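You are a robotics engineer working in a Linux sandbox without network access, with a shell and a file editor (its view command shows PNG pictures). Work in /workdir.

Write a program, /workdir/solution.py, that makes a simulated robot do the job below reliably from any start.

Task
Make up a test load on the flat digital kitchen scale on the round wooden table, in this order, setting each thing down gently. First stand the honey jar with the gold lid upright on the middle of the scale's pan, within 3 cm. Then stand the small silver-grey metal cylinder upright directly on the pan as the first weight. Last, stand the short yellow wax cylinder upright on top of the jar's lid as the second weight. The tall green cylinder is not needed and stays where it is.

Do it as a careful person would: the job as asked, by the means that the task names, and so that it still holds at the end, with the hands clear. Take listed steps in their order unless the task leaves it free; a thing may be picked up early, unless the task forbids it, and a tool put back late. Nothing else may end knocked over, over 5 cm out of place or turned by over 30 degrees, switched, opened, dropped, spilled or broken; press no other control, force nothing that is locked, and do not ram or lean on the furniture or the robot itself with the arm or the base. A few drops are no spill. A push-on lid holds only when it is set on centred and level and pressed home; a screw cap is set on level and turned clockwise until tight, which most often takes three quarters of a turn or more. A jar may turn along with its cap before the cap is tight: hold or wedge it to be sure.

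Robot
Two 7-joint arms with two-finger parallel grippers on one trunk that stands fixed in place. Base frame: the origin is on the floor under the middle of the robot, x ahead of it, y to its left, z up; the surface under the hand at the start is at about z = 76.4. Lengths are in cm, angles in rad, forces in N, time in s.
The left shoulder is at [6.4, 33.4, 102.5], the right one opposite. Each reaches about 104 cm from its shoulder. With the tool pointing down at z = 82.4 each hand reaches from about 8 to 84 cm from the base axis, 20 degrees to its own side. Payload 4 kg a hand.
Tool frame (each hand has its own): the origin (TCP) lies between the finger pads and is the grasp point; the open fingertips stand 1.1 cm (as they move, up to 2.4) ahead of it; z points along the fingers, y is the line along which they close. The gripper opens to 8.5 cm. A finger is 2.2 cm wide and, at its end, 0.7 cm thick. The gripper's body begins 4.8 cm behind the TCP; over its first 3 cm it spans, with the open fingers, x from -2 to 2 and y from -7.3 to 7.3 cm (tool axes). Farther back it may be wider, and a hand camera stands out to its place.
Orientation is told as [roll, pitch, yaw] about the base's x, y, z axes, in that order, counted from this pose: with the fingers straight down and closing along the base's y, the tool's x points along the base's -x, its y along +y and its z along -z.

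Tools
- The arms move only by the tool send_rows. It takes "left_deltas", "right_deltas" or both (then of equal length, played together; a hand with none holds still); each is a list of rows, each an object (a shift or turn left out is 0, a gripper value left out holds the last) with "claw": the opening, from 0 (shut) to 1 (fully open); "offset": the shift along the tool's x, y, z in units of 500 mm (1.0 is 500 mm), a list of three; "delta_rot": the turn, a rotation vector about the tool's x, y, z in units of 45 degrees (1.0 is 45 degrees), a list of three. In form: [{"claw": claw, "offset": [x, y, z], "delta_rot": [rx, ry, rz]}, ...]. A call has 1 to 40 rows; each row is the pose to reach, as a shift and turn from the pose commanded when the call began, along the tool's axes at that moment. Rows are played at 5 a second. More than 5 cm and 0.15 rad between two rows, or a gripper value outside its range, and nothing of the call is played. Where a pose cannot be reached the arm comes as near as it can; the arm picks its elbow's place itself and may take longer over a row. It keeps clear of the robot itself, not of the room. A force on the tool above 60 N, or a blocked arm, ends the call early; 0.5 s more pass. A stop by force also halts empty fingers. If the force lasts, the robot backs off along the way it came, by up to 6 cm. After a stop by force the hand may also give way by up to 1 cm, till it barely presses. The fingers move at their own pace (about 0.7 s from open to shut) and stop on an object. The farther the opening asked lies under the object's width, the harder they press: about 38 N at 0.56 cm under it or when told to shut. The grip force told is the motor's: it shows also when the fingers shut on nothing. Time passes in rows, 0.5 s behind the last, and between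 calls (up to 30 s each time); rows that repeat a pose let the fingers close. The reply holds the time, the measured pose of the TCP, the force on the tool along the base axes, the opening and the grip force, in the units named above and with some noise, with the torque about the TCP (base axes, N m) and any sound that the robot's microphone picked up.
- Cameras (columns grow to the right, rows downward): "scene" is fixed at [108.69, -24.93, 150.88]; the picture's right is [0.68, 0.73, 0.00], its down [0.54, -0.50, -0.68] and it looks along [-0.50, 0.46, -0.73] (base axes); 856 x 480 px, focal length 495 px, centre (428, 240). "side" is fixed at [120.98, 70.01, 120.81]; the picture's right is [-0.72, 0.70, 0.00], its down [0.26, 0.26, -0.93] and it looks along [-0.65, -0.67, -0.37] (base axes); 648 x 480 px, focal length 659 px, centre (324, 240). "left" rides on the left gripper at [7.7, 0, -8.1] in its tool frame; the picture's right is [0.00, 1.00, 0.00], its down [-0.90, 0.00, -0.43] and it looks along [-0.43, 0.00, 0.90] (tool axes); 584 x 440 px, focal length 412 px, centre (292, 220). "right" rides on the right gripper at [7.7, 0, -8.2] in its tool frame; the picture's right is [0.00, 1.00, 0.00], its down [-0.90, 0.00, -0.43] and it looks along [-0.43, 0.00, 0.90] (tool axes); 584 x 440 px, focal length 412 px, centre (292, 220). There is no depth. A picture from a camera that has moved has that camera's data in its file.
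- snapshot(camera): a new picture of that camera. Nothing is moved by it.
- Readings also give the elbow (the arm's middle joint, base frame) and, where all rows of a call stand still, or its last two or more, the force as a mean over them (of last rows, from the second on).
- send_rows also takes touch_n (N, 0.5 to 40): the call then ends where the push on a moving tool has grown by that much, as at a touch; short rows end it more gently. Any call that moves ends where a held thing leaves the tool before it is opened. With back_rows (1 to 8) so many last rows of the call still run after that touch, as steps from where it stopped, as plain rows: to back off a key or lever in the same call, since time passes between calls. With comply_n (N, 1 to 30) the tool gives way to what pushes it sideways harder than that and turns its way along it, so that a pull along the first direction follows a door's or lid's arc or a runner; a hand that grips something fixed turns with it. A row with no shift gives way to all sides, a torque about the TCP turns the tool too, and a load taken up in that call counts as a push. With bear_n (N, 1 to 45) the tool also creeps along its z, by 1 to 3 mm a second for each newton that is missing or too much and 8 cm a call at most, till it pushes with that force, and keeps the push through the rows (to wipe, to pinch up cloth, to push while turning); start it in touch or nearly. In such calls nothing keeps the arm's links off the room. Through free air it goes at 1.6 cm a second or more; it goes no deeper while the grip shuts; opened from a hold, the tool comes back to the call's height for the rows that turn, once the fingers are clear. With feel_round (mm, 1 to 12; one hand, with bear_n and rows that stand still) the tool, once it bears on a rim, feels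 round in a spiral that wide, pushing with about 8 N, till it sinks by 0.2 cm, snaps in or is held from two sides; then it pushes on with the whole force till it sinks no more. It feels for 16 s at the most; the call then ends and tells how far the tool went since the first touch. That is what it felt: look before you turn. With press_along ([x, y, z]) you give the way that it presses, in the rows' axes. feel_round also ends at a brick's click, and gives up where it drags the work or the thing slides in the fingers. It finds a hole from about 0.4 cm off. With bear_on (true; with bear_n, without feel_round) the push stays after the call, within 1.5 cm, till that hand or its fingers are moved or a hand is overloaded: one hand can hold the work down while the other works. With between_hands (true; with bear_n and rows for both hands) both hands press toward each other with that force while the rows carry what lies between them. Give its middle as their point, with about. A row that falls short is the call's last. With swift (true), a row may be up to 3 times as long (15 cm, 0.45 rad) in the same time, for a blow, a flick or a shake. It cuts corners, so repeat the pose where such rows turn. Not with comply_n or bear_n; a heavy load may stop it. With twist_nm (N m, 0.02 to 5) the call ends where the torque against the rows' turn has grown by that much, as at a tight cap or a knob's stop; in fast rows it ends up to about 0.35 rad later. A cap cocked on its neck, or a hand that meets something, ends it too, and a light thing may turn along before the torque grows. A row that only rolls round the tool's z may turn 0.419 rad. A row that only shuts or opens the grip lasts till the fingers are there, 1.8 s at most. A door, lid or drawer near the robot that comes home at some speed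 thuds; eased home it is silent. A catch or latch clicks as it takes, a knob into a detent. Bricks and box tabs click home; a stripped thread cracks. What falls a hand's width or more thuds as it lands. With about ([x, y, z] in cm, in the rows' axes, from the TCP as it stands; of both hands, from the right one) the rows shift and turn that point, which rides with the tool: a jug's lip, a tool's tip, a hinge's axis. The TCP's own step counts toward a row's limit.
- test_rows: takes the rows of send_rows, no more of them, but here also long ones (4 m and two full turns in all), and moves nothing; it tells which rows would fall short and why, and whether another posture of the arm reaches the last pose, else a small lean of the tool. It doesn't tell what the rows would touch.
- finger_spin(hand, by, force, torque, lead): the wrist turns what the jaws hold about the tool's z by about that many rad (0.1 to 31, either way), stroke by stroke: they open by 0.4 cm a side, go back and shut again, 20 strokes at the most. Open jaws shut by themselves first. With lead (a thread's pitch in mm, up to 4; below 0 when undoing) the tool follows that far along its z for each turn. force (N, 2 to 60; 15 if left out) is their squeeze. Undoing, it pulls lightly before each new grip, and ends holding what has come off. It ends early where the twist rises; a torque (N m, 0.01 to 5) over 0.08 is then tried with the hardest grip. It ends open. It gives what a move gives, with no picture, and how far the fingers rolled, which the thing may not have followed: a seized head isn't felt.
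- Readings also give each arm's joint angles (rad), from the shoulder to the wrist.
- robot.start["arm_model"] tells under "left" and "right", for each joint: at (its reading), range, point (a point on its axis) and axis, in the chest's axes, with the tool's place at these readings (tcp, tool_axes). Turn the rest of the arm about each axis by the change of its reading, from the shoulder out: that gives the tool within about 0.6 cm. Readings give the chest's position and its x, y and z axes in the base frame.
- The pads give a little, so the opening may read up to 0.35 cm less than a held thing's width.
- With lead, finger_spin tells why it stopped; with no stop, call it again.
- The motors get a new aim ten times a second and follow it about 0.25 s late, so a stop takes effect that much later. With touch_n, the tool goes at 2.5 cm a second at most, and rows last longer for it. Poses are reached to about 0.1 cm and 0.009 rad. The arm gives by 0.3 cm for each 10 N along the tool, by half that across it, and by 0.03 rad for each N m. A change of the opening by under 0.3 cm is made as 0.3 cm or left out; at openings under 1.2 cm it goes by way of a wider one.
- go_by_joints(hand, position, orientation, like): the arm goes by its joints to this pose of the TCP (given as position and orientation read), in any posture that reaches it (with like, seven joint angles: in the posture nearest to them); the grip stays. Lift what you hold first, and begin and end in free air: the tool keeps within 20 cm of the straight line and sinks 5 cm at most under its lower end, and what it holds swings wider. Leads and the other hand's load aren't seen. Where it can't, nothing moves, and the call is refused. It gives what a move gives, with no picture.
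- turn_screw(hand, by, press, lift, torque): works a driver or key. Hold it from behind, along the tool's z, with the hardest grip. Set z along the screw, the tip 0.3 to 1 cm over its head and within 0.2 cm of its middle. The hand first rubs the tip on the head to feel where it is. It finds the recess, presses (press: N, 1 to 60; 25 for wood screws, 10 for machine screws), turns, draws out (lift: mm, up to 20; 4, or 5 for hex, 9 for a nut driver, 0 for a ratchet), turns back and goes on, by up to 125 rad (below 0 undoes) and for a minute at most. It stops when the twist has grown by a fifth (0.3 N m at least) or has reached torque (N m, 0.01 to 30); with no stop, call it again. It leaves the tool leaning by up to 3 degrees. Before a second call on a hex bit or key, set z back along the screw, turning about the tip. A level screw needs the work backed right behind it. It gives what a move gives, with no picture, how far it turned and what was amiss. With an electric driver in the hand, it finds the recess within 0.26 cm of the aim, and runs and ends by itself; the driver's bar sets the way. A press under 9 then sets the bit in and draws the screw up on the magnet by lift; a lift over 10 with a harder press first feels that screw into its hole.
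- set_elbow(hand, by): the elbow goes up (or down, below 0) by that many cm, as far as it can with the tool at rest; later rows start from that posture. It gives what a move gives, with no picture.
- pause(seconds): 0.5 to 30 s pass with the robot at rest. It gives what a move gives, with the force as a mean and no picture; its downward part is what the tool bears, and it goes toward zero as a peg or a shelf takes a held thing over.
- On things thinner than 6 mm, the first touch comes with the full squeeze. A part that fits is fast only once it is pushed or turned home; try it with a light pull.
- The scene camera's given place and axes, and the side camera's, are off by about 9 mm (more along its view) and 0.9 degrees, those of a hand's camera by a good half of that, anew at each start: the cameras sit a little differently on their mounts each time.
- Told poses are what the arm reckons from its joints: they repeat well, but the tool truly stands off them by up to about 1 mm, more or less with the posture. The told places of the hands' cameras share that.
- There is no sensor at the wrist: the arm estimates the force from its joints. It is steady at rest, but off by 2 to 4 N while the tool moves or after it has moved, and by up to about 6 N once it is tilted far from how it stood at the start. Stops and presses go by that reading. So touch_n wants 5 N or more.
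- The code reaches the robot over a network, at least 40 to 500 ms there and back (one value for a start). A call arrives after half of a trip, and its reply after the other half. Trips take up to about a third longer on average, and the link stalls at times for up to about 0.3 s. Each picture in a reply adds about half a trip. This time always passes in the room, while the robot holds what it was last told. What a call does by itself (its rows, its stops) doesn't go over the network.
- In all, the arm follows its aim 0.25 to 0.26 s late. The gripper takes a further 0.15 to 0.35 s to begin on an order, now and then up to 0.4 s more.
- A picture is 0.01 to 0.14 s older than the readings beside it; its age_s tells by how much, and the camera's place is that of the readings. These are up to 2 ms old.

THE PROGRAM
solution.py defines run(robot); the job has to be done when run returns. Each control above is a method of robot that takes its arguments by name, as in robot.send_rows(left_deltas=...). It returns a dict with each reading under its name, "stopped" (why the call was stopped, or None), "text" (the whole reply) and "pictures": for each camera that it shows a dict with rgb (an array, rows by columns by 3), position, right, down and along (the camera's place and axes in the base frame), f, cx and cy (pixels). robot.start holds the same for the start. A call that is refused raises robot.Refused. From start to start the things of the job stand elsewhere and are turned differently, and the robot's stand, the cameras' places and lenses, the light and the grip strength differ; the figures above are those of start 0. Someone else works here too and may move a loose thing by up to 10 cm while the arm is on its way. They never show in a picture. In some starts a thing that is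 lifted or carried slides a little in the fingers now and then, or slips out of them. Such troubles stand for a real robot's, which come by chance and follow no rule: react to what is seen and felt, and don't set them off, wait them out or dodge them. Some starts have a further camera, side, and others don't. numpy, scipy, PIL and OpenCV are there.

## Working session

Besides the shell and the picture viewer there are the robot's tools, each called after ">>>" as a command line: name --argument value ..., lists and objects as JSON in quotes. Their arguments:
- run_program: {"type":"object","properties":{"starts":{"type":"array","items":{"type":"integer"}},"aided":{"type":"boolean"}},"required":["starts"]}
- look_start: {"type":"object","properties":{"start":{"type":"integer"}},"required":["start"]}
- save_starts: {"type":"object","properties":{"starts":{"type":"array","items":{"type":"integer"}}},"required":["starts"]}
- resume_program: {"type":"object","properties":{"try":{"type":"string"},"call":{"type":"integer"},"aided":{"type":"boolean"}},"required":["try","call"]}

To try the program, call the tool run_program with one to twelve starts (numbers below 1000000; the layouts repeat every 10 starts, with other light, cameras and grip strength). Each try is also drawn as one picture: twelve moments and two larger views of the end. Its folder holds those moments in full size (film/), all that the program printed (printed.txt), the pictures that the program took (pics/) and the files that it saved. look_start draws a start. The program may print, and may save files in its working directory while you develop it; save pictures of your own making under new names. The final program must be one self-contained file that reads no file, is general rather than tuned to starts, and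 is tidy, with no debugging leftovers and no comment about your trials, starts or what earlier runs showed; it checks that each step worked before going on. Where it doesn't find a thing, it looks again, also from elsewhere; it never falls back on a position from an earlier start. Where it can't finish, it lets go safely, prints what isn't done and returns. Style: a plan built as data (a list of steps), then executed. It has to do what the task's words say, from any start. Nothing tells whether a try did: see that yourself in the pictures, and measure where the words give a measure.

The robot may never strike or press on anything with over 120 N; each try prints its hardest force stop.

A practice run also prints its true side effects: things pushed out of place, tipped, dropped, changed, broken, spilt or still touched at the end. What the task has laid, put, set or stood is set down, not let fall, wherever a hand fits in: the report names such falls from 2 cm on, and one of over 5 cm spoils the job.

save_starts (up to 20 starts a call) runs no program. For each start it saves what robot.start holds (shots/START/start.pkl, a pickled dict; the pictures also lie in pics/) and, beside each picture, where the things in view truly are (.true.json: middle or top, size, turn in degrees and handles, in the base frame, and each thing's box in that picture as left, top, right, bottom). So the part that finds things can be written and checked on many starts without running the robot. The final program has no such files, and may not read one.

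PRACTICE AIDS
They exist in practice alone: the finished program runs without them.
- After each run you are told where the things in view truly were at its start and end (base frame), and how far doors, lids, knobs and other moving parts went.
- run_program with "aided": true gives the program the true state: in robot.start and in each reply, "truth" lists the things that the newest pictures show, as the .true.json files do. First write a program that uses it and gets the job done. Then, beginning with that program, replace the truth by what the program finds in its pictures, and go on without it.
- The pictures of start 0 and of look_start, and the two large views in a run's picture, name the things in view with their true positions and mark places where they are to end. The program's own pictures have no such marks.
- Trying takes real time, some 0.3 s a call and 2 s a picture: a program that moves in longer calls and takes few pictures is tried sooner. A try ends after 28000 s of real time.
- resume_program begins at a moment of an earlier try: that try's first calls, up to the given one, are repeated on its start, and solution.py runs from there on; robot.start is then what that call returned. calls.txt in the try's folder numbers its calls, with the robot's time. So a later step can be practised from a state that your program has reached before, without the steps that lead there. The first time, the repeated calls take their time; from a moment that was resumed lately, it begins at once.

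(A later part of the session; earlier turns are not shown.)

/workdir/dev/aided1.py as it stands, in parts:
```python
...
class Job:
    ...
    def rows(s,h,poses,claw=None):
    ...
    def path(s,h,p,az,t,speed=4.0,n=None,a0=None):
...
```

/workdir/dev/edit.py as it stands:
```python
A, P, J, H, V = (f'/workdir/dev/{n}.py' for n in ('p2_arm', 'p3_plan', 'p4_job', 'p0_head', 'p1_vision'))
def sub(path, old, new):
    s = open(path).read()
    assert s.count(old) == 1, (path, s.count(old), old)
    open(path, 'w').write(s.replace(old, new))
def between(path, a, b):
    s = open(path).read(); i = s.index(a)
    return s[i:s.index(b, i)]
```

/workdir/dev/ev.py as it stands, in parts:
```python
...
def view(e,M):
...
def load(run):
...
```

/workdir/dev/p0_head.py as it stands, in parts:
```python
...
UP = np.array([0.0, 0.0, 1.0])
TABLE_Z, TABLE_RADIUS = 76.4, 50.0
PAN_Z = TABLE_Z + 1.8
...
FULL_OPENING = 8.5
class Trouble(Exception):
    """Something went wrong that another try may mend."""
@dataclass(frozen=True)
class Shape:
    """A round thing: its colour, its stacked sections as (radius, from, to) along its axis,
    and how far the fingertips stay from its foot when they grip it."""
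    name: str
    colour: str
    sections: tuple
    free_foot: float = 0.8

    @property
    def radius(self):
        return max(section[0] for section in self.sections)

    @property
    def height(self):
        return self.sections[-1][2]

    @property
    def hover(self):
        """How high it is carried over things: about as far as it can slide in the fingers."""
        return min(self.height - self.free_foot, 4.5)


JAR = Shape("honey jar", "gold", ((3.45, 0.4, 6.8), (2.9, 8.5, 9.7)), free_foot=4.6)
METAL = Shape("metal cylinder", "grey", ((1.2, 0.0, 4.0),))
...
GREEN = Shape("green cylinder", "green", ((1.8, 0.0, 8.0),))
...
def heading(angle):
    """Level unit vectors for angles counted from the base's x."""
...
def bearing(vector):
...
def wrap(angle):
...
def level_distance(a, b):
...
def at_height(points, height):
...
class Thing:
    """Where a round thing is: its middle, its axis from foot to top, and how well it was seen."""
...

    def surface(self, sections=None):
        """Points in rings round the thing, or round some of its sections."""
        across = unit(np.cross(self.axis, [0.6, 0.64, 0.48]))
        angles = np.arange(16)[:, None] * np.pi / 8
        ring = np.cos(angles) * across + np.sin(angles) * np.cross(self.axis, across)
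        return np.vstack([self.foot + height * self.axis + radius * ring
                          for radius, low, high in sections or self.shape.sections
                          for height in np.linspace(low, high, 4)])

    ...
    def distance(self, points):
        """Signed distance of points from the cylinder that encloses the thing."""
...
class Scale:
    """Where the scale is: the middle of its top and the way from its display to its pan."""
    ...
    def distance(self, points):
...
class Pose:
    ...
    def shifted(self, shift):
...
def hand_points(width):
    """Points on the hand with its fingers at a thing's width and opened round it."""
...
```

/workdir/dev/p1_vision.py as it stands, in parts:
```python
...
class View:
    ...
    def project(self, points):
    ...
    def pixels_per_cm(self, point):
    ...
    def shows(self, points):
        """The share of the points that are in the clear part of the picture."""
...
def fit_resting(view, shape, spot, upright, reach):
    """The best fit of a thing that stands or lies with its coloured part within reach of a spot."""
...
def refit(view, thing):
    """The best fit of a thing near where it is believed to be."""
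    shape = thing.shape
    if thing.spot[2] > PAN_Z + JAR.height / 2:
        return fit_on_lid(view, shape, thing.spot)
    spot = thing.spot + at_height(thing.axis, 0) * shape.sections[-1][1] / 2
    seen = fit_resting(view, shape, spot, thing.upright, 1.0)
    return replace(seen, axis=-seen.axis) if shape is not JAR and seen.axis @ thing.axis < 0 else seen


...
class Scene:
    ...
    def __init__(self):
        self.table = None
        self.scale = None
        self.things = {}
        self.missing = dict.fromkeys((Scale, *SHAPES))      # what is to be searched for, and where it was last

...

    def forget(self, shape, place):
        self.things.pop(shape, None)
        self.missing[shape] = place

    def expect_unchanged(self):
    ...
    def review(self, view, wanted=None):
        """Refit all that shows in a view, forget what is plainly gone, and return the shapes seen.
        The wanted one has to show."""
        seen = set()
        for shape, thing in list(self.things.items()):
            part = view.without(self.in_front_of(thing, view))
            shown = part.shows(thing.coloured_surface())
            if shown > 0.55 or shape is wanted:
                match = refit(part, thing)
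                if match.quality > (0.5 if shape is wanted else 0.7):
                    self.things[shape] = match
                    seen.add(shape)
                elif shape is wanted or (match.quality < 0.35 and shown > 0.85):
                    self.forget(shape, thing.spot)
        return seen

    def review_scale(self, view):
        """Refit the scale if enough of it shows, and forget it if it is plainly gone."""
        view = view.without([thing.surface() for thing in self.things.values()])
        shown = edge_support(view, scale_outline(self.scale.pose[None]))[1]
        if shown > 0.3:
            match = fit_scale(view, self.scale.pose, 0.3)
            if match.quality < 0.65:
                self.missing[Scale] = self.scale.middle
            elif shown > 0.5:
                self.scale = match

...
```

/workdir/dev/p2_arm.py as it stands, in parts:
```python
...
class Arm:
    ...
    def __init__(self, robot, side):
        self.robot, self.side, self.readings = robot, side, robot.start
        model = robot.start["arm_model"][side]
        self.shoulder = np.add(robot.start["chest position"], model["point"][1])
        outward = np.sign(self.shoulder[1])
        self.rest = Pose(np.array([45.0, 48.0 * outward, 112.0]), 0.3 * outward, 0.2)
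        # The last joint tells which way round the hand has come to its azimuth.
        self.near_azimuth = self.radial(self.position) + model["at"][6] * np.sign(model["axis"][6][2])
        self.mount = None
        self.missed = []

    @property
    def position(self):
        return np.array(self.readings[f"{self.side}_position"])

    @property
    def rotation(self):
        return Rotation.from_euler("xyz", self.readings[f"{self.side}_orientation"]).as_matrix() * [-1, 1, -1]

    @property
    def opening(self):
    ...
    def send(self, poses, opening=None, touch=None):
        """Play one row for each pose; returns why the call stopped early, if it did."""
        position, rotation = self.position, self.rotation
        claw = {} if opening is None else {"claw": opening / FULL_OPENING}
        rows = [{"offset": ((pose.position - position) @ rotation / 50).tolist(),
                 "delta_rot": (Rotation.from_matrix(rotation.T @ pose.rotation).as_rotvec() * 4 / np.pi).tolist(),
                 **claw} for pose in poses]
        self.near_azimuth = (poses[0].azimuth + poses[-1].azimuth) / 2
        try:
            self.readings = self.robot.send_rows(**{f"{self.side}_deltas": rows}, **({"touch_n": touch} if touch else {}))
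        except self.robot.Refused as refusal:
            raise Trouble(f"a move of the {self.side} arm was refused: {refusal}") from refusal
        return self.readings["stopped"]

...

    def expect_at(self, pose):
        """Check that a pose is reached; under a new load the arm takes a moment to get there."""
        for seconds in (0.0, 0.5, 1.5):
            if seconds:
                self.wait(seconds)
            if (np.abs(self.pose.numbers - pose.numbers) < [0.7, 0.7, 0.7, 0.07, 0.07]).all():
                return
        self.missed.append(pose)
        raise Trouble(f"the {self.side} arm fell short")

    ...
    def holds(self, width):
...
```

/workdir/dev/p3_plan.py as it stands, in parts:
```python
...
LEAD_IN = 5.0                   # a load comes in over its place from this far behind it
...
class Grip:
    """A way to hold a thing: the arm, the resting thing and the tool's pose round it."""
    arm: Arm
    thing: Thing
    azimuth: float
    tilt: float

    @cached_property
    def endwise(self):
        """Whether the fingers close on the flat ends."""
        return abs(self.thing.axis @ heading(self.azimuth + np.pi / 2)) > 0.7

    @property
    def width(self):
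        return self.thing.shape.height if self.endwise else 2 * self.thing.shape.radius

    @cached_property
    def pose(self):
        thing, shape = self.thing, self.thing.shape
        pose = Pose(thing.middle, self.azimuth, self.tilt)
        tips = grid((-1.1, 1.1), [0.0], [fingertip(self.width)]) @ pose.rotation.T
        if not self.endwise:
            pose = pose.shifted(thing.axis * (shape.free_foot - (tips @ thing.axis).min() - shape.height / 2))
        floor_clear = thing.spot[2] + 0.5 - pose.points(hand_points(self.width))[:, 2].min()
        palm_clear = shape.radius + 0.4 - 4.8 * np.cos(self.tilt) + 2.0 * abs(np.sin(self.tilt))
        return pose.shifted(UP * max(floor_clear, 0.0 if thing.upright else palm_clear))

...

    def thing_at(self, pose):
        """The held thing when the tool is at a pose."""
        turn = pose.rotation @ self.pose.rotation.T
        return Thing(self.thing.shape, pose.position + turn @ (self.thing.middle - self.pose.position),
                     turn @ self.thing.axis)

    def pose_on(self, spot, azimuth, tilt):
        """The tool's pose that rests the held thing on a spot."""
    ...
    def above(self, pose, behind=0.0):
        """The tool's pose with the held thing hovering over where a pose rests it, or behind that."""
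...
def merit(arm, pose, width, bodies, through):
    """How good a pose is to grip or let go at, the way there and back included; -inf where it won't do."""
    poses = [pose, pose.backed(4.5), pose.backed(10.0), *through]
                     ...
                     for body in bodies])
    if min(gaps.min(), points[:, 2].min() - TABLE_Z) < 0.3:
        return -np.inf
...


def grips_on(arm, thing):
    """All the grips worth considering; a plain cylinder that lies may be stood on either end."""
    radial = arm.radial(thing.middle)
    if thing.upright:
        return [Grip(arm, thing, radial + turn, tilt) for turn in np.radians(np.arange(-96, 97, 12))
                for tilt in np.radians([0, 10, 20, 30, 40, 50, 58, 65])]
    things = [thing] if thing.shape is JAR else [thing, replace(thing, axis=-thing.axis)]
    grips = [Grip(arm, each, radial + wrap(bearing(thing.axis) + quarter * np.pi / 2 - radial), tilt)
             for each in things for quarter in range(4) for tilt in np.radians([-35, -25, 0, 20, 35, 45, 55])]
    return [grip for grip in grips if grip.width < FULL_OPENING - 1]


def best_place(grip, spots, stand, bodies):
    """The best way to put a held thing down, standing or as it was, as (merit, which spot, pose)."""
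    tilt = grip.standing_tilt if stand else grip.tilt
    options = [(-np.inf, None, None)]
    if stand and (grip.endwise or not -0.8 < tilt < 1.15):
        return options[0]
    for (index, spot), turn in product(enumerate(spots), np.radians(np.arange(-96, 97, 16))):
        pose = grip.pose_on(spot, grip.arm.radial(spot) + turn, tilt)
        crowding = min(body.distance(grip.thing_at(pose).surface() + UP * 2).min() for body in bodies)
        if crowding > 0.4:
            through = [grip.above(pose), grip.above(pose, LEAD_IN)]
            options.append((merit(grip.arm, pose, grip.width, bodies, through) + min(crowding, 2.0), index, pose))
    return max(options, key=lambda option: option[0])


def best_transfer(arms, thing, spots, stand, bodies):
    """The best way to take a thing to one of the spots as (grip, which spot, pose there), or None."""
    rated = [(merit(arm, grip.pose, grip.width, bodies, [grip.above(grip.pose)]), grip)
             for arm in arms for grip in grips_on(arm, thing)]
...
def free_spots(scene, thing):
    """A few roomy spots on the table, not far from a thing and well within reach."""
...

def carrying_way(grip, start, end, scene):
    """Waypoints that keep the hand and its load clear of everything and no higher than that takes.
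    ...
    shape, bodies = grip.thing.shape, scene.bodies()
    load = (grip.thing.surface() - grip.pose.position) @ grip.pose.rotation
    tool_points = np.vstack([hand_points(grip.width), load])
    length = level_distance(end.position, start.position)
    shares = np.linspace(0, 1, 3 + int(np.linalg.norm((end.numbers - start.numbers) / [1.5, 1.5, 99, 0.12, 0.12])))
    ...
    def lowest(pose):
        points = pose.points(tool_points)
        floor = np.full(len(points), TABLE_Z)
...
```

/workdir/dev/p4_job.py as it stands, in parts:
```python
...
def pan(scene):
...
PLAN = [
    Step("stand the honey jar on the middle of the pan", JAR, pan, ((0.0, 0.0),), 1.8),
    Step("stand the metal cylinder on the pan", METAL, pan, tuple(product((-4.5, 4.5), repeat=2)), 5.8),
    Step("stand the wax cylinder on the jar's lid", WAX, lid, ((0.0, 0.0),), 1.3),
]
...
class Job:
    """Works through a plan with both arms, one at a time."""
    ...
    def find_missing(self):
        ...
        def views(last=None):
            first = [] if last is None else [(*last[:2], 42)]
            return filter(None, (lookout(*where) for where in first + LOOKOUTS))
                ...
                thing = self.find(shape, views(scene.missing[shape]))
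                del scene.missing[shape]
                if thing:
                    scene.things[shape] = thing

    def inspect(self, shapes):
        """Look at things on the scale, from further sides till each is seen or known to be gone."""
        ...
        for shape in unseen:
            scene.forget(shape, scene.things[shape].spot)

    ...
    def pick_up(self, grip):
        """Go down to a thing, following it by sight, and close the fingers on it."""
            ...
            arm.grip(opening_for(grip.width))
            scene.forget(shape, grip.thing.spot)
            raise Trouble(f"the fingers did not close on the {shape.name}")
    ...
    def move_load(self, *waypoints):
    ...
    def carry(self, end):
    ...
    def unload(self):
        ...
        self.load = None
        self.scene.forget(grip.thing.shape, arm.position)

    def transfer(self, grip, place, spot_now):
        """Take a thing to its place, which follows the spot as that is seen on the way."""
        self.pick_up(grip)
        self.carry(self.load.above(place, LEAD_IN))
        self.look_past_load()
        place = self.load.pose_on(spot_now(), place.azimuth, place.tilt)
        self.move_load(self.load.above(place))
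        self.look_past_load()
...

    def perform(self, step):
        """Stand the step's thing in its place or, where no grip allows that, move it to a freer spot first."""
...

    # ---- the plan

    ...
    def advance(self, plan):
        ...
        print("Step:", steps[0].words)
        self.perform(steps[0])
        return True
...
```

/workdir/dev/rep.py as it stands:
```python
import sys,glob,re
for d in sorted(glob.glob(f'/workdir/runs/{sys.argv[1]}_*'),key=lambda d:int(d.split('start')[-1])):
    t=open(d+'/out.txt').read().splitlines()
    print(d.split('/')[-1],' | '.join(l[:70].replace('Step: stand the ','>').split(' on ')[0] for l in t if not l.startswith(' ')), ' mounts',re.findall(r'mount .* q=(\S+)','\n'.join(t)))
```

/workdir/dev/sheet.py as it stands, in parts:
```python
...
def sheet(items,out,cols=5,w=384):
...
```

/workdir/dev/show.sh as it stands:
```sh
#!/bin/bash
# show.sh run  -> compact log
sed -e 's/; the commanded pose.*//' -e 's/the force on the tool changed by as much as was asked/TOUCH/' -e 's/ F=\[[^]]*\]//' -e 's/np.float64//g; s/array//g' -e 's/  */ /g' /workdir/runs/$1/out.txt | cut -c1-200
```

```bash
cd /workdir && python3 dev/rep.py 012; dev/show.sh 012_start2 | grep -v "refit\|None$" | sed 's/ q=\[.*\]//' | grep -v "travel<\|pick_up l\|pick_up r\| PIC[0-9]* [a-z_<]* [a-z]* $" | head -70
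```

```text
012_start2 SCENARIO trouble the right arm fell short | SCENARIO trouble the left arm fell short | SCENARIO trouble the wax cylinder is not where it was | SCENARIO done | >honey jar | >honey jar | >honey jar | >honey jar | >honey jar | >honey jar | >honey jar | >honey jar | >honey jar | >honey jar | >honey jar | >honey jar | >honey jar | >honey jar | >honey jar | >honey jar | >honey jar | Not done: stand the honey jar | Not done: stand the metal cylinder | Not done: stand the wax cylinder  mounts ['0.92', '0.91']
012_start4 SCENARIO trouble the left arm fell short | SCENARIO trouble the right arm fell short | SCENARIO done | >honey jar | Trouble: the left arm stopped: stopped in row 22 (left hand): the held | >honey jar | Trouble: the right arm stopped: stopped in row 7 (right hand): the hel | >honey jar | >metal cylinder | >wax cylinder  mounts ['0.93', '0.93']
012_start5 SCENARIO trouble the right arm fell short | SCENARIO trouble the left arm fell short | SCENARIO done | >honey jar | >metal cylinder | Trouble: the right arm stopped: stopped in row 5 (right hand): the hel | >metal cylinder | >wax cylinder  mounts ['0.91', '0.89']
012_start8 SCENARIO trouble the left arm fell short | SCENARIO trouble the metal cylinder is not where it was | SCENARIO done | >honey jar | >metal cylinder | >wax cylinder  mounts ['0.94', '0.90']
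 #2 7.8 grip<calibrate<scenario l n=1 p=[45.03, 48.02, 112.03] w=5.43 
 #3 PIC0 calibrate<scenario<<module> left jar=[64.3, 33.3, 81.2] t0 pan=[61.8, 9.5, 78.2] tNone metal=[63.2, -2.4, 78.4] t0 wax=[47.4, -7.2, 78.6] t0
 mount [ 0.325 -0.246 0.564 0.007] q=0.92
 #6 18.2 grip<calibrate<scenario r n=1 p=[45.0, -47.86, 112.04] w=5.43 
 #7 PIC1 calibrate<scenario<<module> right 
 mount [ 0.056 0.413 -0.128 0.001] q=0.91
 #9 PIC2 look<look_at<find_missing left green=[78.0, 22.5, 80.4] t0
 table [79.59471296 4.71197054 76.4 ]
 scale (([61.79, 9.52, 78.2 ]), (-0.0), (0.98))
 search honey jar (([64.39, 33.39, 81.25]), ([0., 0., 1.]), (1.0))
 search metal cylinder (([63.16, -2.38, 78.4 ]), ([0., 0., 1.]), (1.0))
 search wax cylinder (([47.34, -7.15, 78.65]), ([0., 0., 1.]), (1.0))
 search green cylinder (([78.09, 22.46, 80.4 ]), ([0., 0., 1.]), (1.0))
 #12 39.2 pick_up<scenario<<module> r n=3 p=[60.19, 28.54, 90.6] w=8.51 
 #14 42.0 pick_up<scenario<<module> r n=2 p=[62.51, 31.0, 86.44] w=8.51 
 #16 44.6 pick_up<scenario<<module> r n=2 p=[64.36, 33.36, 83.06] w=8.51 
 #18 46.6 grip<pick_up<scenario r n=1 p=[64.39, 33.31, 83.04] w=6.84 
 #19 48.1 scenario<<module><_run_code r n=5 p=[64.08, 33.03, 83.48] w=6.8 
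 #20 pause {'seconds': 0.5}
 #21 pause {'seconds': 1.5}
SCENARIO trouble the right arm fell short
 #22 pause {'seconds': 2.0}
 #23 55.8 carry<unload<scenario r n=5 p=[63.88, 32.86, 84.93] w=6.8 stopped in row 5 (right hand): the arm was blocked
 #24 59.3 sink<unload<scenario r n=40 p=[63.79, 32.81, 83.12] w=6.8 stopped in row 15 (right hand): TOUCH
 #25 60.5 grip<unload<scenario r n=1 p=[63.79, 32.82, 83.15] w=8.47 
 #29 PIC6 look<look_at<find left jar=[63.6, 32.6, 81.2] t0
 search honey jar (([63.62, 32.6 , 81.25]), ([0., 0., 1.]), (1.0))
 #31 81.9 pick_up<scenario<<module> l n=4 p=[61.96, 4.01, 87.43] w=4.45 
 #33 84.8 pick_up<scenario<<module> l n=2 p=[62.78, 0.56, 83.14] w=4.45 
 #35 87.3 pick_up<scenario<<module> l n=2 p=[63.28, -2.22, 79.82] w=4.45 
 #37 89.4 grip<pick_up<scenario l n=1 p=[63.33, -2.31, 79.85] w=2.36 
 #38 90.9 scenario<<module><_run_code l n=5 p=[63.32, -2.27, 82.72] w=2.36 
 #39 95.1 scenario<<module><_run_code l n=18 p=[62.01, 4.65, 82.74] w=2.36 
 #40 96.7 scenario<<module><_run_code l n=5 p=[62.07, 4.59, 80.83] w=2.36 
 #41 pause {'seconds': 0.5}
 #42 pause {'seconds': 1.5}
SCENARIO trouble the left arm fell short
 #43 pause {'seconds': 2.0}
 #44 103.9 carry<unload<scenario l n=5 p=[62.18, 4.57, 82.74] w=2.36 
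 #45 pause {'seconds': 0.5}
 #46 pause {'seconds': 1.5}
 #47 110.9 sink<unload<scenario l n=40 p=[62.15, 4.57, 80.86] w=2.36 stopped in row 17 (left hand): TOUCH
 #48 112.0 grip<unload<scenario l n=1 p=[62.15, 4.57, 80.86] w=4.45 
 #51 PIC10 look<look_at<find left metal=[62.9, 6.2, 79.4] t90
 search metal cylinder (([62.95, 6.26, 79.4 ]), ([-0.19, 0.98, 0. ]), (1.0))
 search metal cylinder (([62.95, 6.33, 79.4 ]), ([-0.18, 0.98, 0. ]), (1.0))
 #55 129.3 pick_up<scenario<<module> l n=4 p=[41.14, -8.82, 87.29] w=5.83 
 #56 PIC12 look<pick_up<scenario left wax=[45.8, -12.9, 78.6] t0
SCENARIO trouble the wax cylinder is not where it was
 #59 PIC13 look<look_at<find left wax=[45.0, -15.7, 78.6] t0
 search wax cylinder (([ 45.03, -15.62, 78.65]), ([0., 0., 1.]), (1.0))
SCENARIO done
Step: stand the honey jar on the middle of the pan
 plan 1.0s ('left', ([63.62, 32.6 , 82.94, -0.01, 0.35]), 0, ([62. , 32. , 82.94, -0.03, 0.35]))
 #68 151.8 carry l n=7 p=[63.6, 32.64, 87.05] w=6.88 
 #69 153.6 carry l n=6 p=[56.96, 32.12, 87.51] w=6.88 
 #70 PIC17 look<look_past_load left jar=[57.0, 32.1, 85.7] t0
 #71 155.0 l n=4 p=[61.97, 31.99, 87.37] w=6.88 
 #72 PIC18 look<look_past_load left jar=[62.0, 32.0, 85.6] t0
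 #73 162.3 sink<set_down l n=38 p=[62.03, 32.02, 82.96] w=6.88 stopped in row 33 (left hand): TOUCH
 #74 163.5 grip<set_down l n=1 p=[62.04, 32.02, 82.99] w=8.51 
 #75 165.6 set_down l n=8 p=[59.27, 32.12, 90.47] w=8.51 
Step: stand the honey jar on the middle of the pan
 plan 1.1s ('left', ([62. , 32. , 82.94, -0.03, 0.35]), 0, ([62. , 32. , 82.94, -0.03, 0.35]))
 #85 181.4 carry l n=7 p=[62.07, 32.01, 87.0] w=6.88 
 #86 183.0 carry l n=5 p=[56.98, 32.13, 87.44] w=6.88 
 #87 PIC22 look<look_past_load left jar=[57.1, 32.1, 85.7] t1
 #88 184.4 l n=4 p=[62.0, 32.07, 87.41] w=6.88 
 #89 PIC23 look<look_past_load left jar=[62.1, 32.1, 85.6] t0
 #90 191.7 sink<set_down l n=38 p=[62.03, 32.07, 83.0] w=6.88 stopped in row 33 (left hand): TOUCH
```

View /workdir/runs/012_start2/film.png

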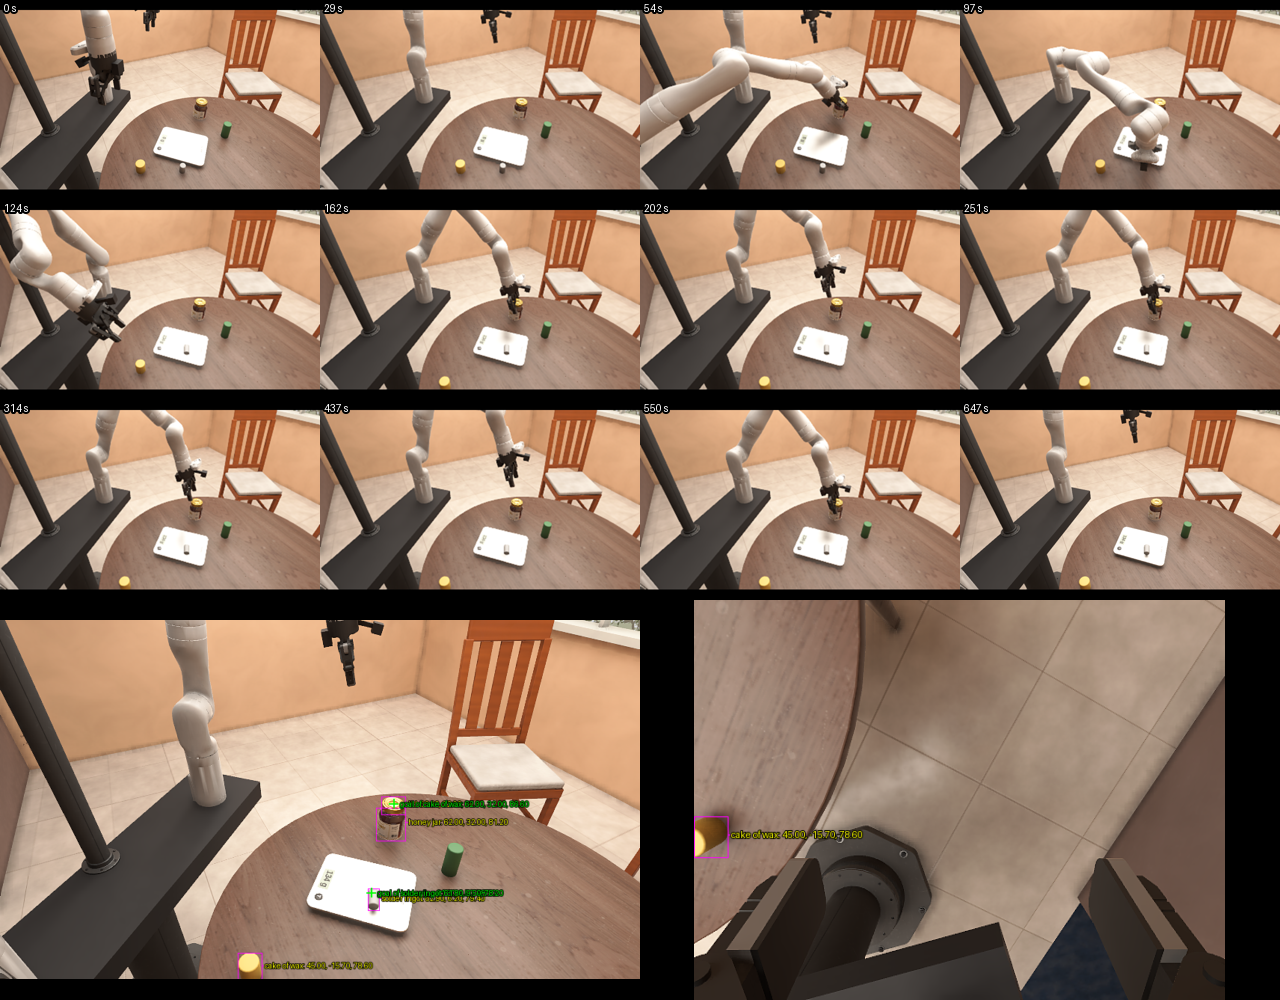

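```bash
cd /workdir && sed -n '/#18 /,/#24 /p' runs/012_start2/out.txt | cut -c1-190; for s in 4 5 8; do echo "== $s"; dev/show.sh 012_start$s | grep -E "^Step|^Trouble|^SCEN|plan|t[0-9]{2,3}|held thing" | sed 's/ q=\[.*\]//; s/PIC\([0-9]*\) [a-z_<]* /P\1 /' | cut -c1-150; done; python3 - <<'EOF'
import pickle
L=pickle.load(open('/workdir/runs/012_start5/log.pkl','rb'))
print(L[-1]['known']['metal'])
print([e['known']['metal'] for e in L if e['known'].get('metal',{}).get('tilt')==90][0])
EOF
```

```text
  #18   46.6 grip<pick_up<scenario            r n=1 p=[64.39, 33.31, 83.04] F=[0.4, 0.1, -1.4] w=6.84 q=[0.8, 1.2, -0.0, 0.7, 0.0, 0.5, -0.0] 
  #19   48.1 scenario<<module><_run_code      r n=5 p=[64.08, 33.03, 83.48] F=[0.2, 1.0, -6.6] w=6.8 q=[0.8, 1.2, -0.0, 0.7, 0.0, 0.6, -0.0] 
  #20 pause {'seconds': 0.5}
  #21 pause {'seconds': 1.5}
SCENARIO trouble the right arm fell short
  #22 pause {'seconds': 2.0}
  #23   55.8 carry<unload<scenario            r n=5 p=[63.88, 32.86, 84.93] F=[0.3, 0.9, -5.9] w=6.8 q=[0.8, 1.2, -0.0, 0.7, 0.0, 0.6, -0.0] stopped in row 5 (right hand): the arm was blocke
  #24   59.3 sink<unload<scenario             r n=40 p=[63.79, 32.81, 83.12] F=[-0.1, 0.5, -2.0] w=6.8 q=[0.8, 1.2, -0.0, 0.7, 0.0, 0.6, -0.0] stopped in row 15 (right hand): the force on th
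== 4
 #38 P11 left jar=[44.2, -3.9, 79.9] t90
SCENARIO trouble the left arm fell short
SCENARIO trouble the right arm fell short
SCENARIO done
Step: stand the honey jar on the middle of the pan
 plan 0.1s ('left', ([43.54, -5.35, 80.19, -1.94, -0.44]), 0, ([ 61.49, -17.52, 84.5 , -0.75, 1.13]))
 #90 250.0 carry l n=35 p=[52.96, -11.27, 89.73] w=0.04 stopped in row 22 (left hand): the held thing left the tool
Trouble: the left arm stopped: stopped in row 22 (left hand): the held thing left the tool
 #95 P22 left jar=[47.7, 1.4, 79.9] t90
Step: stand the honey jar on the middle of the pan
 plan 0.1s ('right', ([47.1 , 3.04, 80.92, 1.87, -0.61]), 0, ([ 61.03, -16.96, 84.66, -0.84, 0.96]))
 #107 293.9 carry r n=7 p=[47.1, 3.09, 85.41] w=5.72 stopped in row 7 (right hand): the held thing left the tool
Trouble: the right arm stopped: stopped in row 7 (right hand): the held thing left the tool
 #112 P27 right jar=[47.4, 2.0, 79.8] t91
Step: stand the honey jar on the middle of the pan
 plan 0.1s ('right', ([46.79, 3.57, 80.92, 1.88, -0.61]), 0, ([ 61.03, -16.96, 84.66, -0.84, 0.96]))
Step: stand the metal cylinder on the pan
 plan 1.1s ('right', ([ 74.87, -27.03, 79.84, 0.09, 0.35]), 1, ([ 57.18, -13.35, 81.64, -0.74, 0.35]))
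Step: stand the wax cylinder on the jar's lid
 plan 0.3s ('right', ([ 83.1 , -20.33, 79.73, 0.17, 0.35]), 0, ([ 61.95, -18.22, 91.23, 0.27, 0.35]))
== 5
SCENARIO trouble the right arm fell short
 #49 P11 right metal=[61.2, -32.9, 77.6] t90
SCENARIO trouble the left arm fell short
SCENARIO done
Step: stand the honey jar on the middle of the pan
 plan 0.7s ('left', ([57.84, 22.16, 82.94, -0.64, 0.35]), 0, ([62.5 , -0.02, 84.74, -0.54, 0.35]))
Step: stand the metal cylinder on the pan
 plan 0.6s ('right', ([ 60.77, -34.1 , 79.51, -2.06, -0.61]), 1, ([56.16, 5.38, 81.29, -0.49, 0.96]))
 #102 244.4 carry r n=5 p=[60.8, -34.28, 82.7] w=0.0 stopped in row 5 (right hand): the held thing left the tool
Trouble: the right arm stopped: stopped in row 5 (right hand): the held thing left the tool
 #107 P25 right metal=[61.1, -35.6, 77.6] t90
Step: stand the metal cylinder on the pan
 plan 0.3s ('right', ([ 61.23, -36.67, 79.51, -1.72, -0.61]), 1, ([56.16, 5.38, 81.29, -0.49, 0.96]))
 #121 P30 right metal=[53.4, 6.8, 83.1] t179
 #123 P31 right metal=[58.0, 4.5, 83.1] t179
 #129 P32 right metal=[58.0, 4.5, 80.2] t180
Step: stand the wax cylinder on the jar's lid
 plan 0.6s ('right', ([ 67.32, -19.8 , 79.73, 0.22, 0.35]), 0, ([62.93, -0.13, 91.23, 0.53, 0.35]))
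== 8
SCENARIO trouble the left arm fell short
SCENARIO trouble the metal cylinder is not where it was
 #66 P17 right wax=[50.5, -6.0, 78.3] t90
SCENARIO done
Step: stand the honey jar on the middle of the pan
 plan 0.3s ('left', ([80.48, 46.02, 82.94, 0.17, 0.35]), 0, ([61.73, 16.78, 84.74, -0.29, 0.35]))
Step: stand the metal cylinder on the pan
 plan 1.6s ('left', ([ 55.02, -19.15, 79.84, -0.82, 0.35]), 1, ([57.26, 21.31, 81.64, -0.79, 0.35]))
Step: stand the wax cylinder on the jar's lid
 plan 0.2s ('right', ([50.91, -6.41, 79.44, -0.6 , -0.44]), 0, ([61.04, 15.81, 90.66, 0.73, 1.13]))
{'name': 'solder ingot', 'centre': [58.0, 4.5, 80.2], 'size': [2.4, 2.4, 4.0], 'yaw': 54.0, 'tilt': 180, 'foot_top_z': [78.2, 82.2]}
{'name': 'solder ingot', 'centre': [61.2, -32.9, 77.6], 'size': [2.4, 2.4, 4.0], 'yaw': -23.0, 'tilt': 90, 'foot_top_z': [76.2, 79.0]}
```

```bash
cd /workdir && cat > dev/t22.py <<'EOF'
import sys; sys.path.insert(0,'/workdir/dev')
from ev import *
items=[]
for run,key,idx in (('012_start5','metal',None),('012_start8','wax',None)):
    L,M=load(run); n=0
    for i,e in enumerate(L):
        t=e['known'].get(key)
        if not t or e['tag'].startswith('calib'): continue
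        v=view(e,M); c=np.array(t['centre']); d=np.linalg.norm(c-v.position)
        if d>24 or v.shows(c[None])<1: continue
        x,y=v.project(c).astype(int); r=int(3.6*v.pixels_per_cm(c))
        im=cv2.copyMakeBorder(e['pic']['rgb'],r,r,r,r,cv2.BORDER_CONSTANT)[y:y+2*r,x:x+2*r]
        items.append((im,f"{run[4:]} {i} t{t['tilt']}"))
print(len(items)); sheet(items[:24],'/workdir/v/a.png',6,250)
EOF
python3 dev/t22.py
```

```text
21
```

View /workdir/v/a.png

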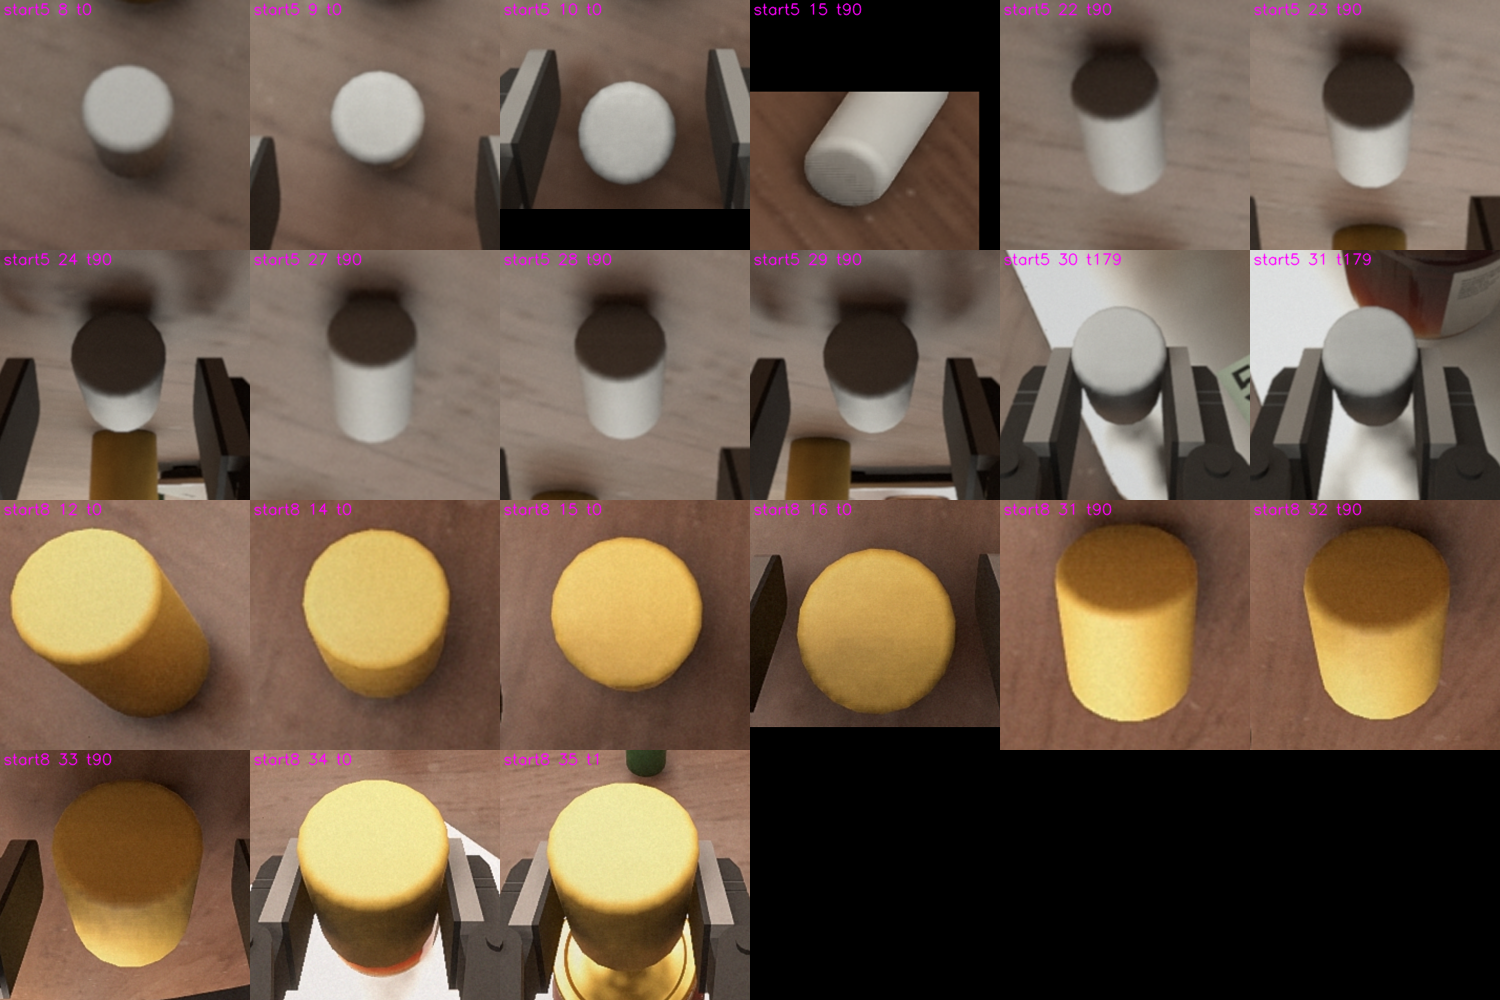

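```bash
cd /workdir/dev && python3 - <<'EOF'
from edit import *
# --- shapes
sub(H, between(H, 'class Shape:', '    @property\n    def radius'), '''class Shape:
    """A round thing: its colour, its stacked sections as (radius, from, to) along its axis, how far
    the fingertips stay from its foot, and within what distance of a shoulder the arm can raise it."""
    name: str
    colour: str
    sections: tuple
    free_foot: float = 0.8
    lift_range: float = 104.0

''')
sub(H, "free_foot=4.6)", "free_foot=4.6, lift_range=83.0)")
sub(H, '''    def surface(self, sections=None):''', '''    def fallen_from(self, before):
        """The thing with its top where it likely is, as a plain cylinder that lies doesn't show it:
        at the end that led before, or else at the end away from where the thing came down."""
        if self.shape is JAR or self.upright or self.axis @ (10 * before.axis + self.middle - before.middle) > 0:
            return self
        return replace(self, axis=-self.axis)

    def surface(self, sections=None):''')
# --- scene
sub(V, '''    seen = fit_resting(view, shape, spot, thing.upright, 1.0)
    return replace(seen, axis=-seen.axis) if shape is not JAR and seen.axis @ thing.axis < 0 else seen
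''', '''    return fit_resting(view, shape, spot, thing.upright, 1.0).fallen_from(thing)
''')
sub(V, "# what is to be searched for, and where it was last", "# what is to be searched for, and how it was last")
sub(V, '''    def forget(self, shape, place):
        self.things.pop(shape, None)
        self.missing[shape] = place
''', '''    def forget(self, thing):
        self.things.pop(thing.shape, None)
        self.missing[thing.shape] = thing
''')
sub(V, "self.forget(shape, thing.spot)", "self.forget(thing)")
sub(V, "self.missing[Scale] = self.scale.middle", "self.missing[Scale] = self.scale")
# --- arm
sub(A, "        self.missed = []\n", "        self.missed = []            # poses that it fell short of\n        self.rows = []              # the poses of its last call\n")
sub(A, "        self.near_azimuth = (poses[0].azimuth + poses[-1].azimuth) / 2\n", "        self.near_azimuth, self.rows = (poses[0].azimuth + poses[-1].azimuth) / 2, poses\n")
sub(A, '''    def expect_at(self, pose):''', '''    def pose_before_stop(self):
        """About where the tool was at the event that stopped it, as a stop takes two rows."""
        reached = np.argmin([np.linalg.norm(pose.position - self.position) for pose in self.rows])
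        return self.rows[max(reached - 2, 0)]

    def expect_at(self, pose):''')
# --- plan
sub(P, between(P, "        if not self.endwise:\n            pose = pose.shifted(thing.axis", "        palm_clear ="), '''        if not self.endwise:
            free_foot = shape.free_foot if thing.upright else min(shape.free_foot, shape.height / 4)
            pose = pose.shifted(thing.axis * (free_foot - (tips @ thing.axis).min() - shape.height / 2))
        floor_clear = thing.spot[2] + 0.35 - pose.points(hand_points(self.width))[:, 2].min()
''')
sub(P, "points[:, 2].min() - TABLE_Z) < 0.3:", "points[:, 2].min() - TABLE_Z) < 0.25:")
sub(P, between(P, 'def grips_on', 'def best_place'), '''def grips_on(arm, thing):
    """All the grips worth considering."""
    radial = arm.radial(thing.middle)
    if thing.upright:
        return [Grip(arm, thing, radial + turn, tilt) for turn in np.radians(np.arange(-96, 97, 12))
                for tilt in np.radians([0, 10, 20, 30, 40, 50, 58, 65])]
    grips = [Grip(arm, thing, radial + wrap(bearing(thing.axis) + quarter * np.pi / 2 - radial), tilt)
             for quarter in range(4) for tilt in np.radians([-35, -25, 0, 20, 35, 45, 55, 62])]
    return [grip for grip in grips if grip.width < FULL_OPENING - 1]


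''')
sub(P, between(P, 'def best_place', 'def best_transfer'), '''def best_place(grip, spots, stand, bodies):
    """The best way to put a held thing down, standing or as it was, as (merit, which spot, pose).
    One that stays lying is best laid with its top toward the arm, from where it can be stood up."""
    tilt = grip.standing_tilt if stand else grip.tilt
    options = [(-np.inf, None, None)]
    if stand and (grip.endwise or not -0.8 < tilt < 1.15):
        return options[0]
    for (index, spot), turn in product(enumerate(spots), np.radians(np.arange(-96, 97, 16))):
        pose = grip.pose_on(spot, grip.arm.radial(spot) + turn, tilt)
        thing = grip.thing_at(pose)
        room = min(body.distance(thing.surface() + UP * 2).min() for body in bodies)
        if room > 0.4:
            worth = merit(grip.arm, pose, grip.width, bodies, [grip.above(pose), grip.above(pose, LEAD_IN)])
            options.append((worth + min(room, 2.0) - 4 * thing.axis @ heading(grip.arm.radial(spot)), index, pose))
    return max(options, key=lambda option: option[0])


''')
sub(P, '''    def thing_at(self, pose):''', '''    @cached_property
    def points(self):
        """Points on the hand and on the held thing, in the tool frame."""
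        return np.vstack([hand_points(self.width), (self.thing.surface() - self.pose.position) @ self.pose.rotation])

    def thing_at(self, pose):''')
sub(P, '''    load = (grip.thing.surface() - grip.pose.position) @ grip.pose.rotation
    tool_points = np.vstack([hand_points(grip.width), load])
''', '')
sub(P, "points = pose.points(tool_points)", "points = pose.points(grip.points)")
sub(P, '''def carrying_way(''', '''def drawn_in(grip, bodies):
    """The pose to slide a thing to, as far as there is room, so that the arm can raise it from there."""
    pose, arm = grip.pose, grip.arm
    while level_distance(pose.position, arm.shoulder) > grip.thing.shape.lift_range:
        nearer = pose.shifted(-heading(arm.radial(pose.position)))
        if min(body.distance(nearer.points(grip.points)).min() for body in bodies) < 1.0:
            break
        pose = nearer
    return pose


def carrying_way(''')
# --- job
sub(J, "first = [] if last is None else [(*last[:2], 42)]", "first = [] if last is None else [(*last.middle[:2], 42)]")
sub(J, '''                del scene.missing[shape]
                if thing:
                    scene.things[shape] = thing
''', '''                last = scene.missing.pop(shape)
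                if thing:
                    scene.things[shape] = thing.fallen_from(last) if last else thing
''')
sub(J, "scene.forget(shape, scene.things[shape].spot)", "scene.forget(scene.things[shape])")
sub(J, "scene.forget(shape, grip.thing.spot)", "scene.forget(grip.thing)")
sub(J, "self.scene.forget(grip.thing.shape, arm.position)", "self.scene.forget(grip.thing_at(arm.pose_before_stop()))")
sub(J, '''        self.pick_up(grip)
        self.carry(''', '''        self.pick_up(grip)
        nearer = drawn_in(self.load, self.scene.bodies())
        if nearer is not self.load.pose:
            self.move_load(nearer.shifted(UP * 0.5))
        self.carry(''')
sub(J, between(J, "    def perform(self, step):", "    # ---- the plan"), '''    def move_aside(self, thing):
        """Take a thing to a free spot on the table, and stand it there if a grip allows that."""
        spots, bodies = free_spots(self.scene, thing), self.scene.bodies(but=thing.shape)
        for stand in (True, False):
            choice = best_transfer(self.arms, thing, spots, stand, bodies)
            if choice:
                grip, index, place = choice
                return self.transfer(grip, place, lambda: spots[index])
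        self.scene.forget(thing)
        raise Trouble(f"no grip is free on the {thing.shape.name}")

    def perform(self, step, later):
        """Stand the step's thing in its place. Where no grip allows that, what is on the scale too early
        is moved aside, or else the thing itself."""
        scene = self.scene
        thing = scene.things[step.shape]
        choice = best_transfer(self.arms, thing, step.spots(scene), True, scene.bodies(but=step.shape))
        if choice:
            grip, index, place = choice
            self.transfer(grip, place, lambda: step.spots(scene)[index])
            self.inspect(scene.on_scale())
        else:
            early = [scene.things[each.shape] for each in later if each.shape in scene.on_scale()]
            self.move_aside(early[-1] if early else thing)

''')
sub(J, "self.perform(steps[0])", "self.perform(steps[0], steps[1:])")
sub(V, "    def forget(self, thing):", '''    def on_scale(self):
        return [shape for shape, thing in self.things.items() if thing.spot[2] > TABLE_Z + 1]

    def forget(self, thing):''')
EOF
grep -n "forget(" p*_[vj]*.py
cat > t23.py <<'EOF'
# offline planner test: random resting poses, virtual execution
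import pickle,sys,json,glob,time,numpy as np
from multiprocessing import Pool
exec(''.join(open(f'/workdir/dev/{n}.py').read() for n in('p0_head','p1_vision','p2_arm','p3_plan','p4_job')))
LAY={0:((66.8,14.9),(84.4,-.3)),1:((48.8,-5),(76,0)),2:((61.8,9.5),(79.6,4.7)),3:((74.6,0),(74,-.5)),4:((61.8,-17.6),(80,-4)),5:((62.2,0),(78,0)),8:((61.8,16.9),(80,4)),9:((72,0),(76,0))}
class R: start=pickle.load(open('/workdir/shots/0/start.pkl','rb'))
def work(seed):
    rng=np.random.default_rng(seed); k=list(LAY)[seed%len(LAY)]; job=Job(R); sc=job.scene; sc.missing={}
    sc.scale=Scale(np.array([LAY[k][0][0]-1.8,LAY[k][0][1],PAN_Z]),0.); sc.table=np.array([*LAY[k][1],TABLE_Z]); pan=sc.scale.pan
    sc.things[GREEN]=Thing(GREEN,np.array([pan[0]+16.2,pan[1]+13,TABLE_Z+4]),UP)
    i=rng.integers(3); sh=PLAN[i].shape
    if i>0: sc.things[JAR]=Thing(JAR,pan+UP*4.85,UP); job.set_by_hand.add(JAR)
    if i>1: sc.things[METAL]=Thing(METAL,pan+[-4.5,4.5*rng.choice([-1,1]),2],UP); job.set_by_hand.add(METAL)
    while 1:
        p=pan+rng.normal(size=3)*rng.choice([7,20])*np.array([1,1,0]); up=rng.random()<.25
        d=sc.scale.distance(p); z=PAN_Z if d<.01 else TABLE_Z
        t=Thing(sh,at_height(p,z+(sh.height/2 if up else sh.radius)),UP if up else heading(rng.uniform(0,6.28)))
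        if level_distance(p,sc.table)<45 and min(level_distance(p,a.shoulder) for a in job.arms)<97 and min(b.distance(t.surface()+UP*.3).min() for b in sc.bodies())>.1: break
    sc.things[sh]=t; n=0
    def transfer(grip,place,spot_now): sc.things[grip.thing.shape]=grip.thing_at(place); job.set_by_hand.add(grip.thing.shape)
    job.transfer=transfer; job.inspect=lambda s:None
    res='loop'
    for n in range(1,6):
        try: job.perform(PLAN[i],PLAN[i+1:])
        except Trouble as e: res='nogrip'; break
        if PLAN[i].holds(sc): res='ok'; break
    gaps={getattr(b,'shape',b).name[:5]:round(float(b.distance(t.surface()+UP*.3).min()),1) for b in sc.bodies(but=sh)}
    return res,n,k,sh.name[:5],(t.middle-pan).round(1).tolist(),t.axis.round(1).tolist(),round(min(level_distance(p,a.shoulder) for a in job.arms)),{a:b for a,b in gaps.items() if b<6}
if __name__=='__main__':
    Rr=Pool(2).map(work,range(int(sys.argv[1])))
    from collections import Counter
    print(Counter((r[0],r[1]) for r in Rr))
    for r in Rr:
        if r[0]!='ok': print(*r)
EOF
time python3 t23.py 240
```

```text
p1_vision.py:350:    def forget(self, thing):
p1_vision.py:376:                    self.forget(thing)
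p4_job.py:127:            scene.forget(scene.things[shape])
p4_job.py:158:            scene.forget(grip.thing)
p4_job.py:203:        self.scene.forget(grip.thing_at(arm.pose_before_stop()))
p4_job.py:226:        self.scene.forget(thing)
Counter({('ok', 1): 128, ('ok', 2): 62, ('nogrip', 1): 25, ('ok', 3): 22, ('loop', 5): 3})
nogrip 1 3 metal [7.0, 2.9, 1.2] [-0.2, -1.0, 0.0] 81 {'honey': 2.1, 'scale': 0.3}
nogrip 1 4 metal [2.6, -4.6, 2.0] [0.0, 0.0, 1.0] 59 {'honey': 0.7, 'scale': 0.3}
nogrip 1 0 wax c [15.0, -0.5, 0.1] [1.0, -0.2, 0.0] 78 {'scale': 3.2}
loop 5 4 metal [-8.0, -20.5, -0.6] [-0.9, 0.5, 0.0] 48 {}
nogrip 1 9 wax c [5.9, 3.7, 1.9] [0.6, 0.8, 0.0] 77 {'honey': 0.8, 'scale': 0.3}
nogrip 1 1 honey [17.1, 7.7, 1.7] [1.0, 0.1, 0.0] 67 {'green': 0.2, 'scale': 3.3}
nogrip 1 9 metal [7.5, 9.8, -0.6] [-1.0, 0.0, 0.0] 77 {'green': 5.2, 'scale': 0.1}
nogrip 1 9 wax c [14.8, 0.9, 0.1] [0.3, 1.0, 0.0] 87 {'scale': 3.2}
nogrip 1 0 wax c [22.3, 6.4, 0.1] [-0.6, 0.8, 0.0] 84 {'green': 4.8}
nogrip 1 3 wax c [3.8, 6.2, 1.9] [-0.8, -0.7, 0.0] 77 {'honey': 1.2, 'scale': 0.3}
nogrip 1 9 metal [16.5, 0.7, -0.6] [1.0, 0.0, 0.0] 88 {'scale': 5.2}
nogrip 1 5 honey [34.2, 21.2, 1.7] [-0.4, -0.9, 0.0] 91 {}
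nogrip 1 2 metal [7.9, -2.0, 1.2] [0.6, 0.8, 0.0] 68 {'honey': 3.0, 'scale': 0.3}
nogrip 1 5 honey [18.1, -27.0, 1.7] [-0.3, 0.9, 0.0] 74 {}
nogrip 1 0 wax c [33.1, 8.4, 0.1] [0.6, 0.8, 0.0] 94 {}
nogrip 1 3 honey [13.5, 1.4, 1.7] [-0.2, 1.0, 0.0] 88 {'green': 4.5, 'scale': 1.0}
nogrip 1 4 wax c [0.5, -7.4, 1.9] [0.9, -0.4, 0.0] 57 {'honey': 1.3, 'metal': 2.3, 'scale': 0.3}
loop 5 8 wax c [-3.0, 12.6, 0.1] [1.0, -0.2, 0.0] 53 {'metal': 5.1, 'scale': 1.7}
nogrip 1 0 metal [4.4, -11.7, -0.6] [0.3, -0.9, 0.0] 72 {'scale': 0.9}
nogrip 1 5 wax c [6.9, 1.5, 1.9] [0.8, -0.6, 0.0] 70 {'honey': 0.7, 'scale': 0.3}
nogrip 1 3 metal [13.4, 0.7, -0.6] [-0.9, -0.5, 0.0] 88 {'scale': 1.9}
nogrip 1 5 metal [37.5, 37.7, -0.6] [0.7, 0.8, 0.0] 93 {}
nogrip 1 0 wax c [29.7, 27.6, 0.1] [-0.6, -0.8, 0.0] 91 {}
nogrip 1 5 metal [-1.8, -5.1, 1.2] [0.7, -0.7, 0.0] 61 {'honey': 0.3, 'scale': 0.3}
nogrip 1 3 metal [5.4, -3.9, 1.2] [-0.6, 0.8, 0.0] 80 {'honey': 0.9, 'scale': 0.3}
nogrip 1 5 metal [12.7, 2.1, -0.6] [-0.8, 0.6, 0.0] 75 {'scale': 1.2}
nogrip 1 2 metal [12.6, 9.9, -0.6] [0.1, -1.0, 0.0] 69 {'green': 1.0, 'scale': 2.3}
loop 5 8 metal [-15.7, 7.2, -0.6] [-0.5, -0.8, 0.0] 41 {'scale': 0.8}
real	1m38.427s
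user	2m54.931s
sys	0m0.120s
```

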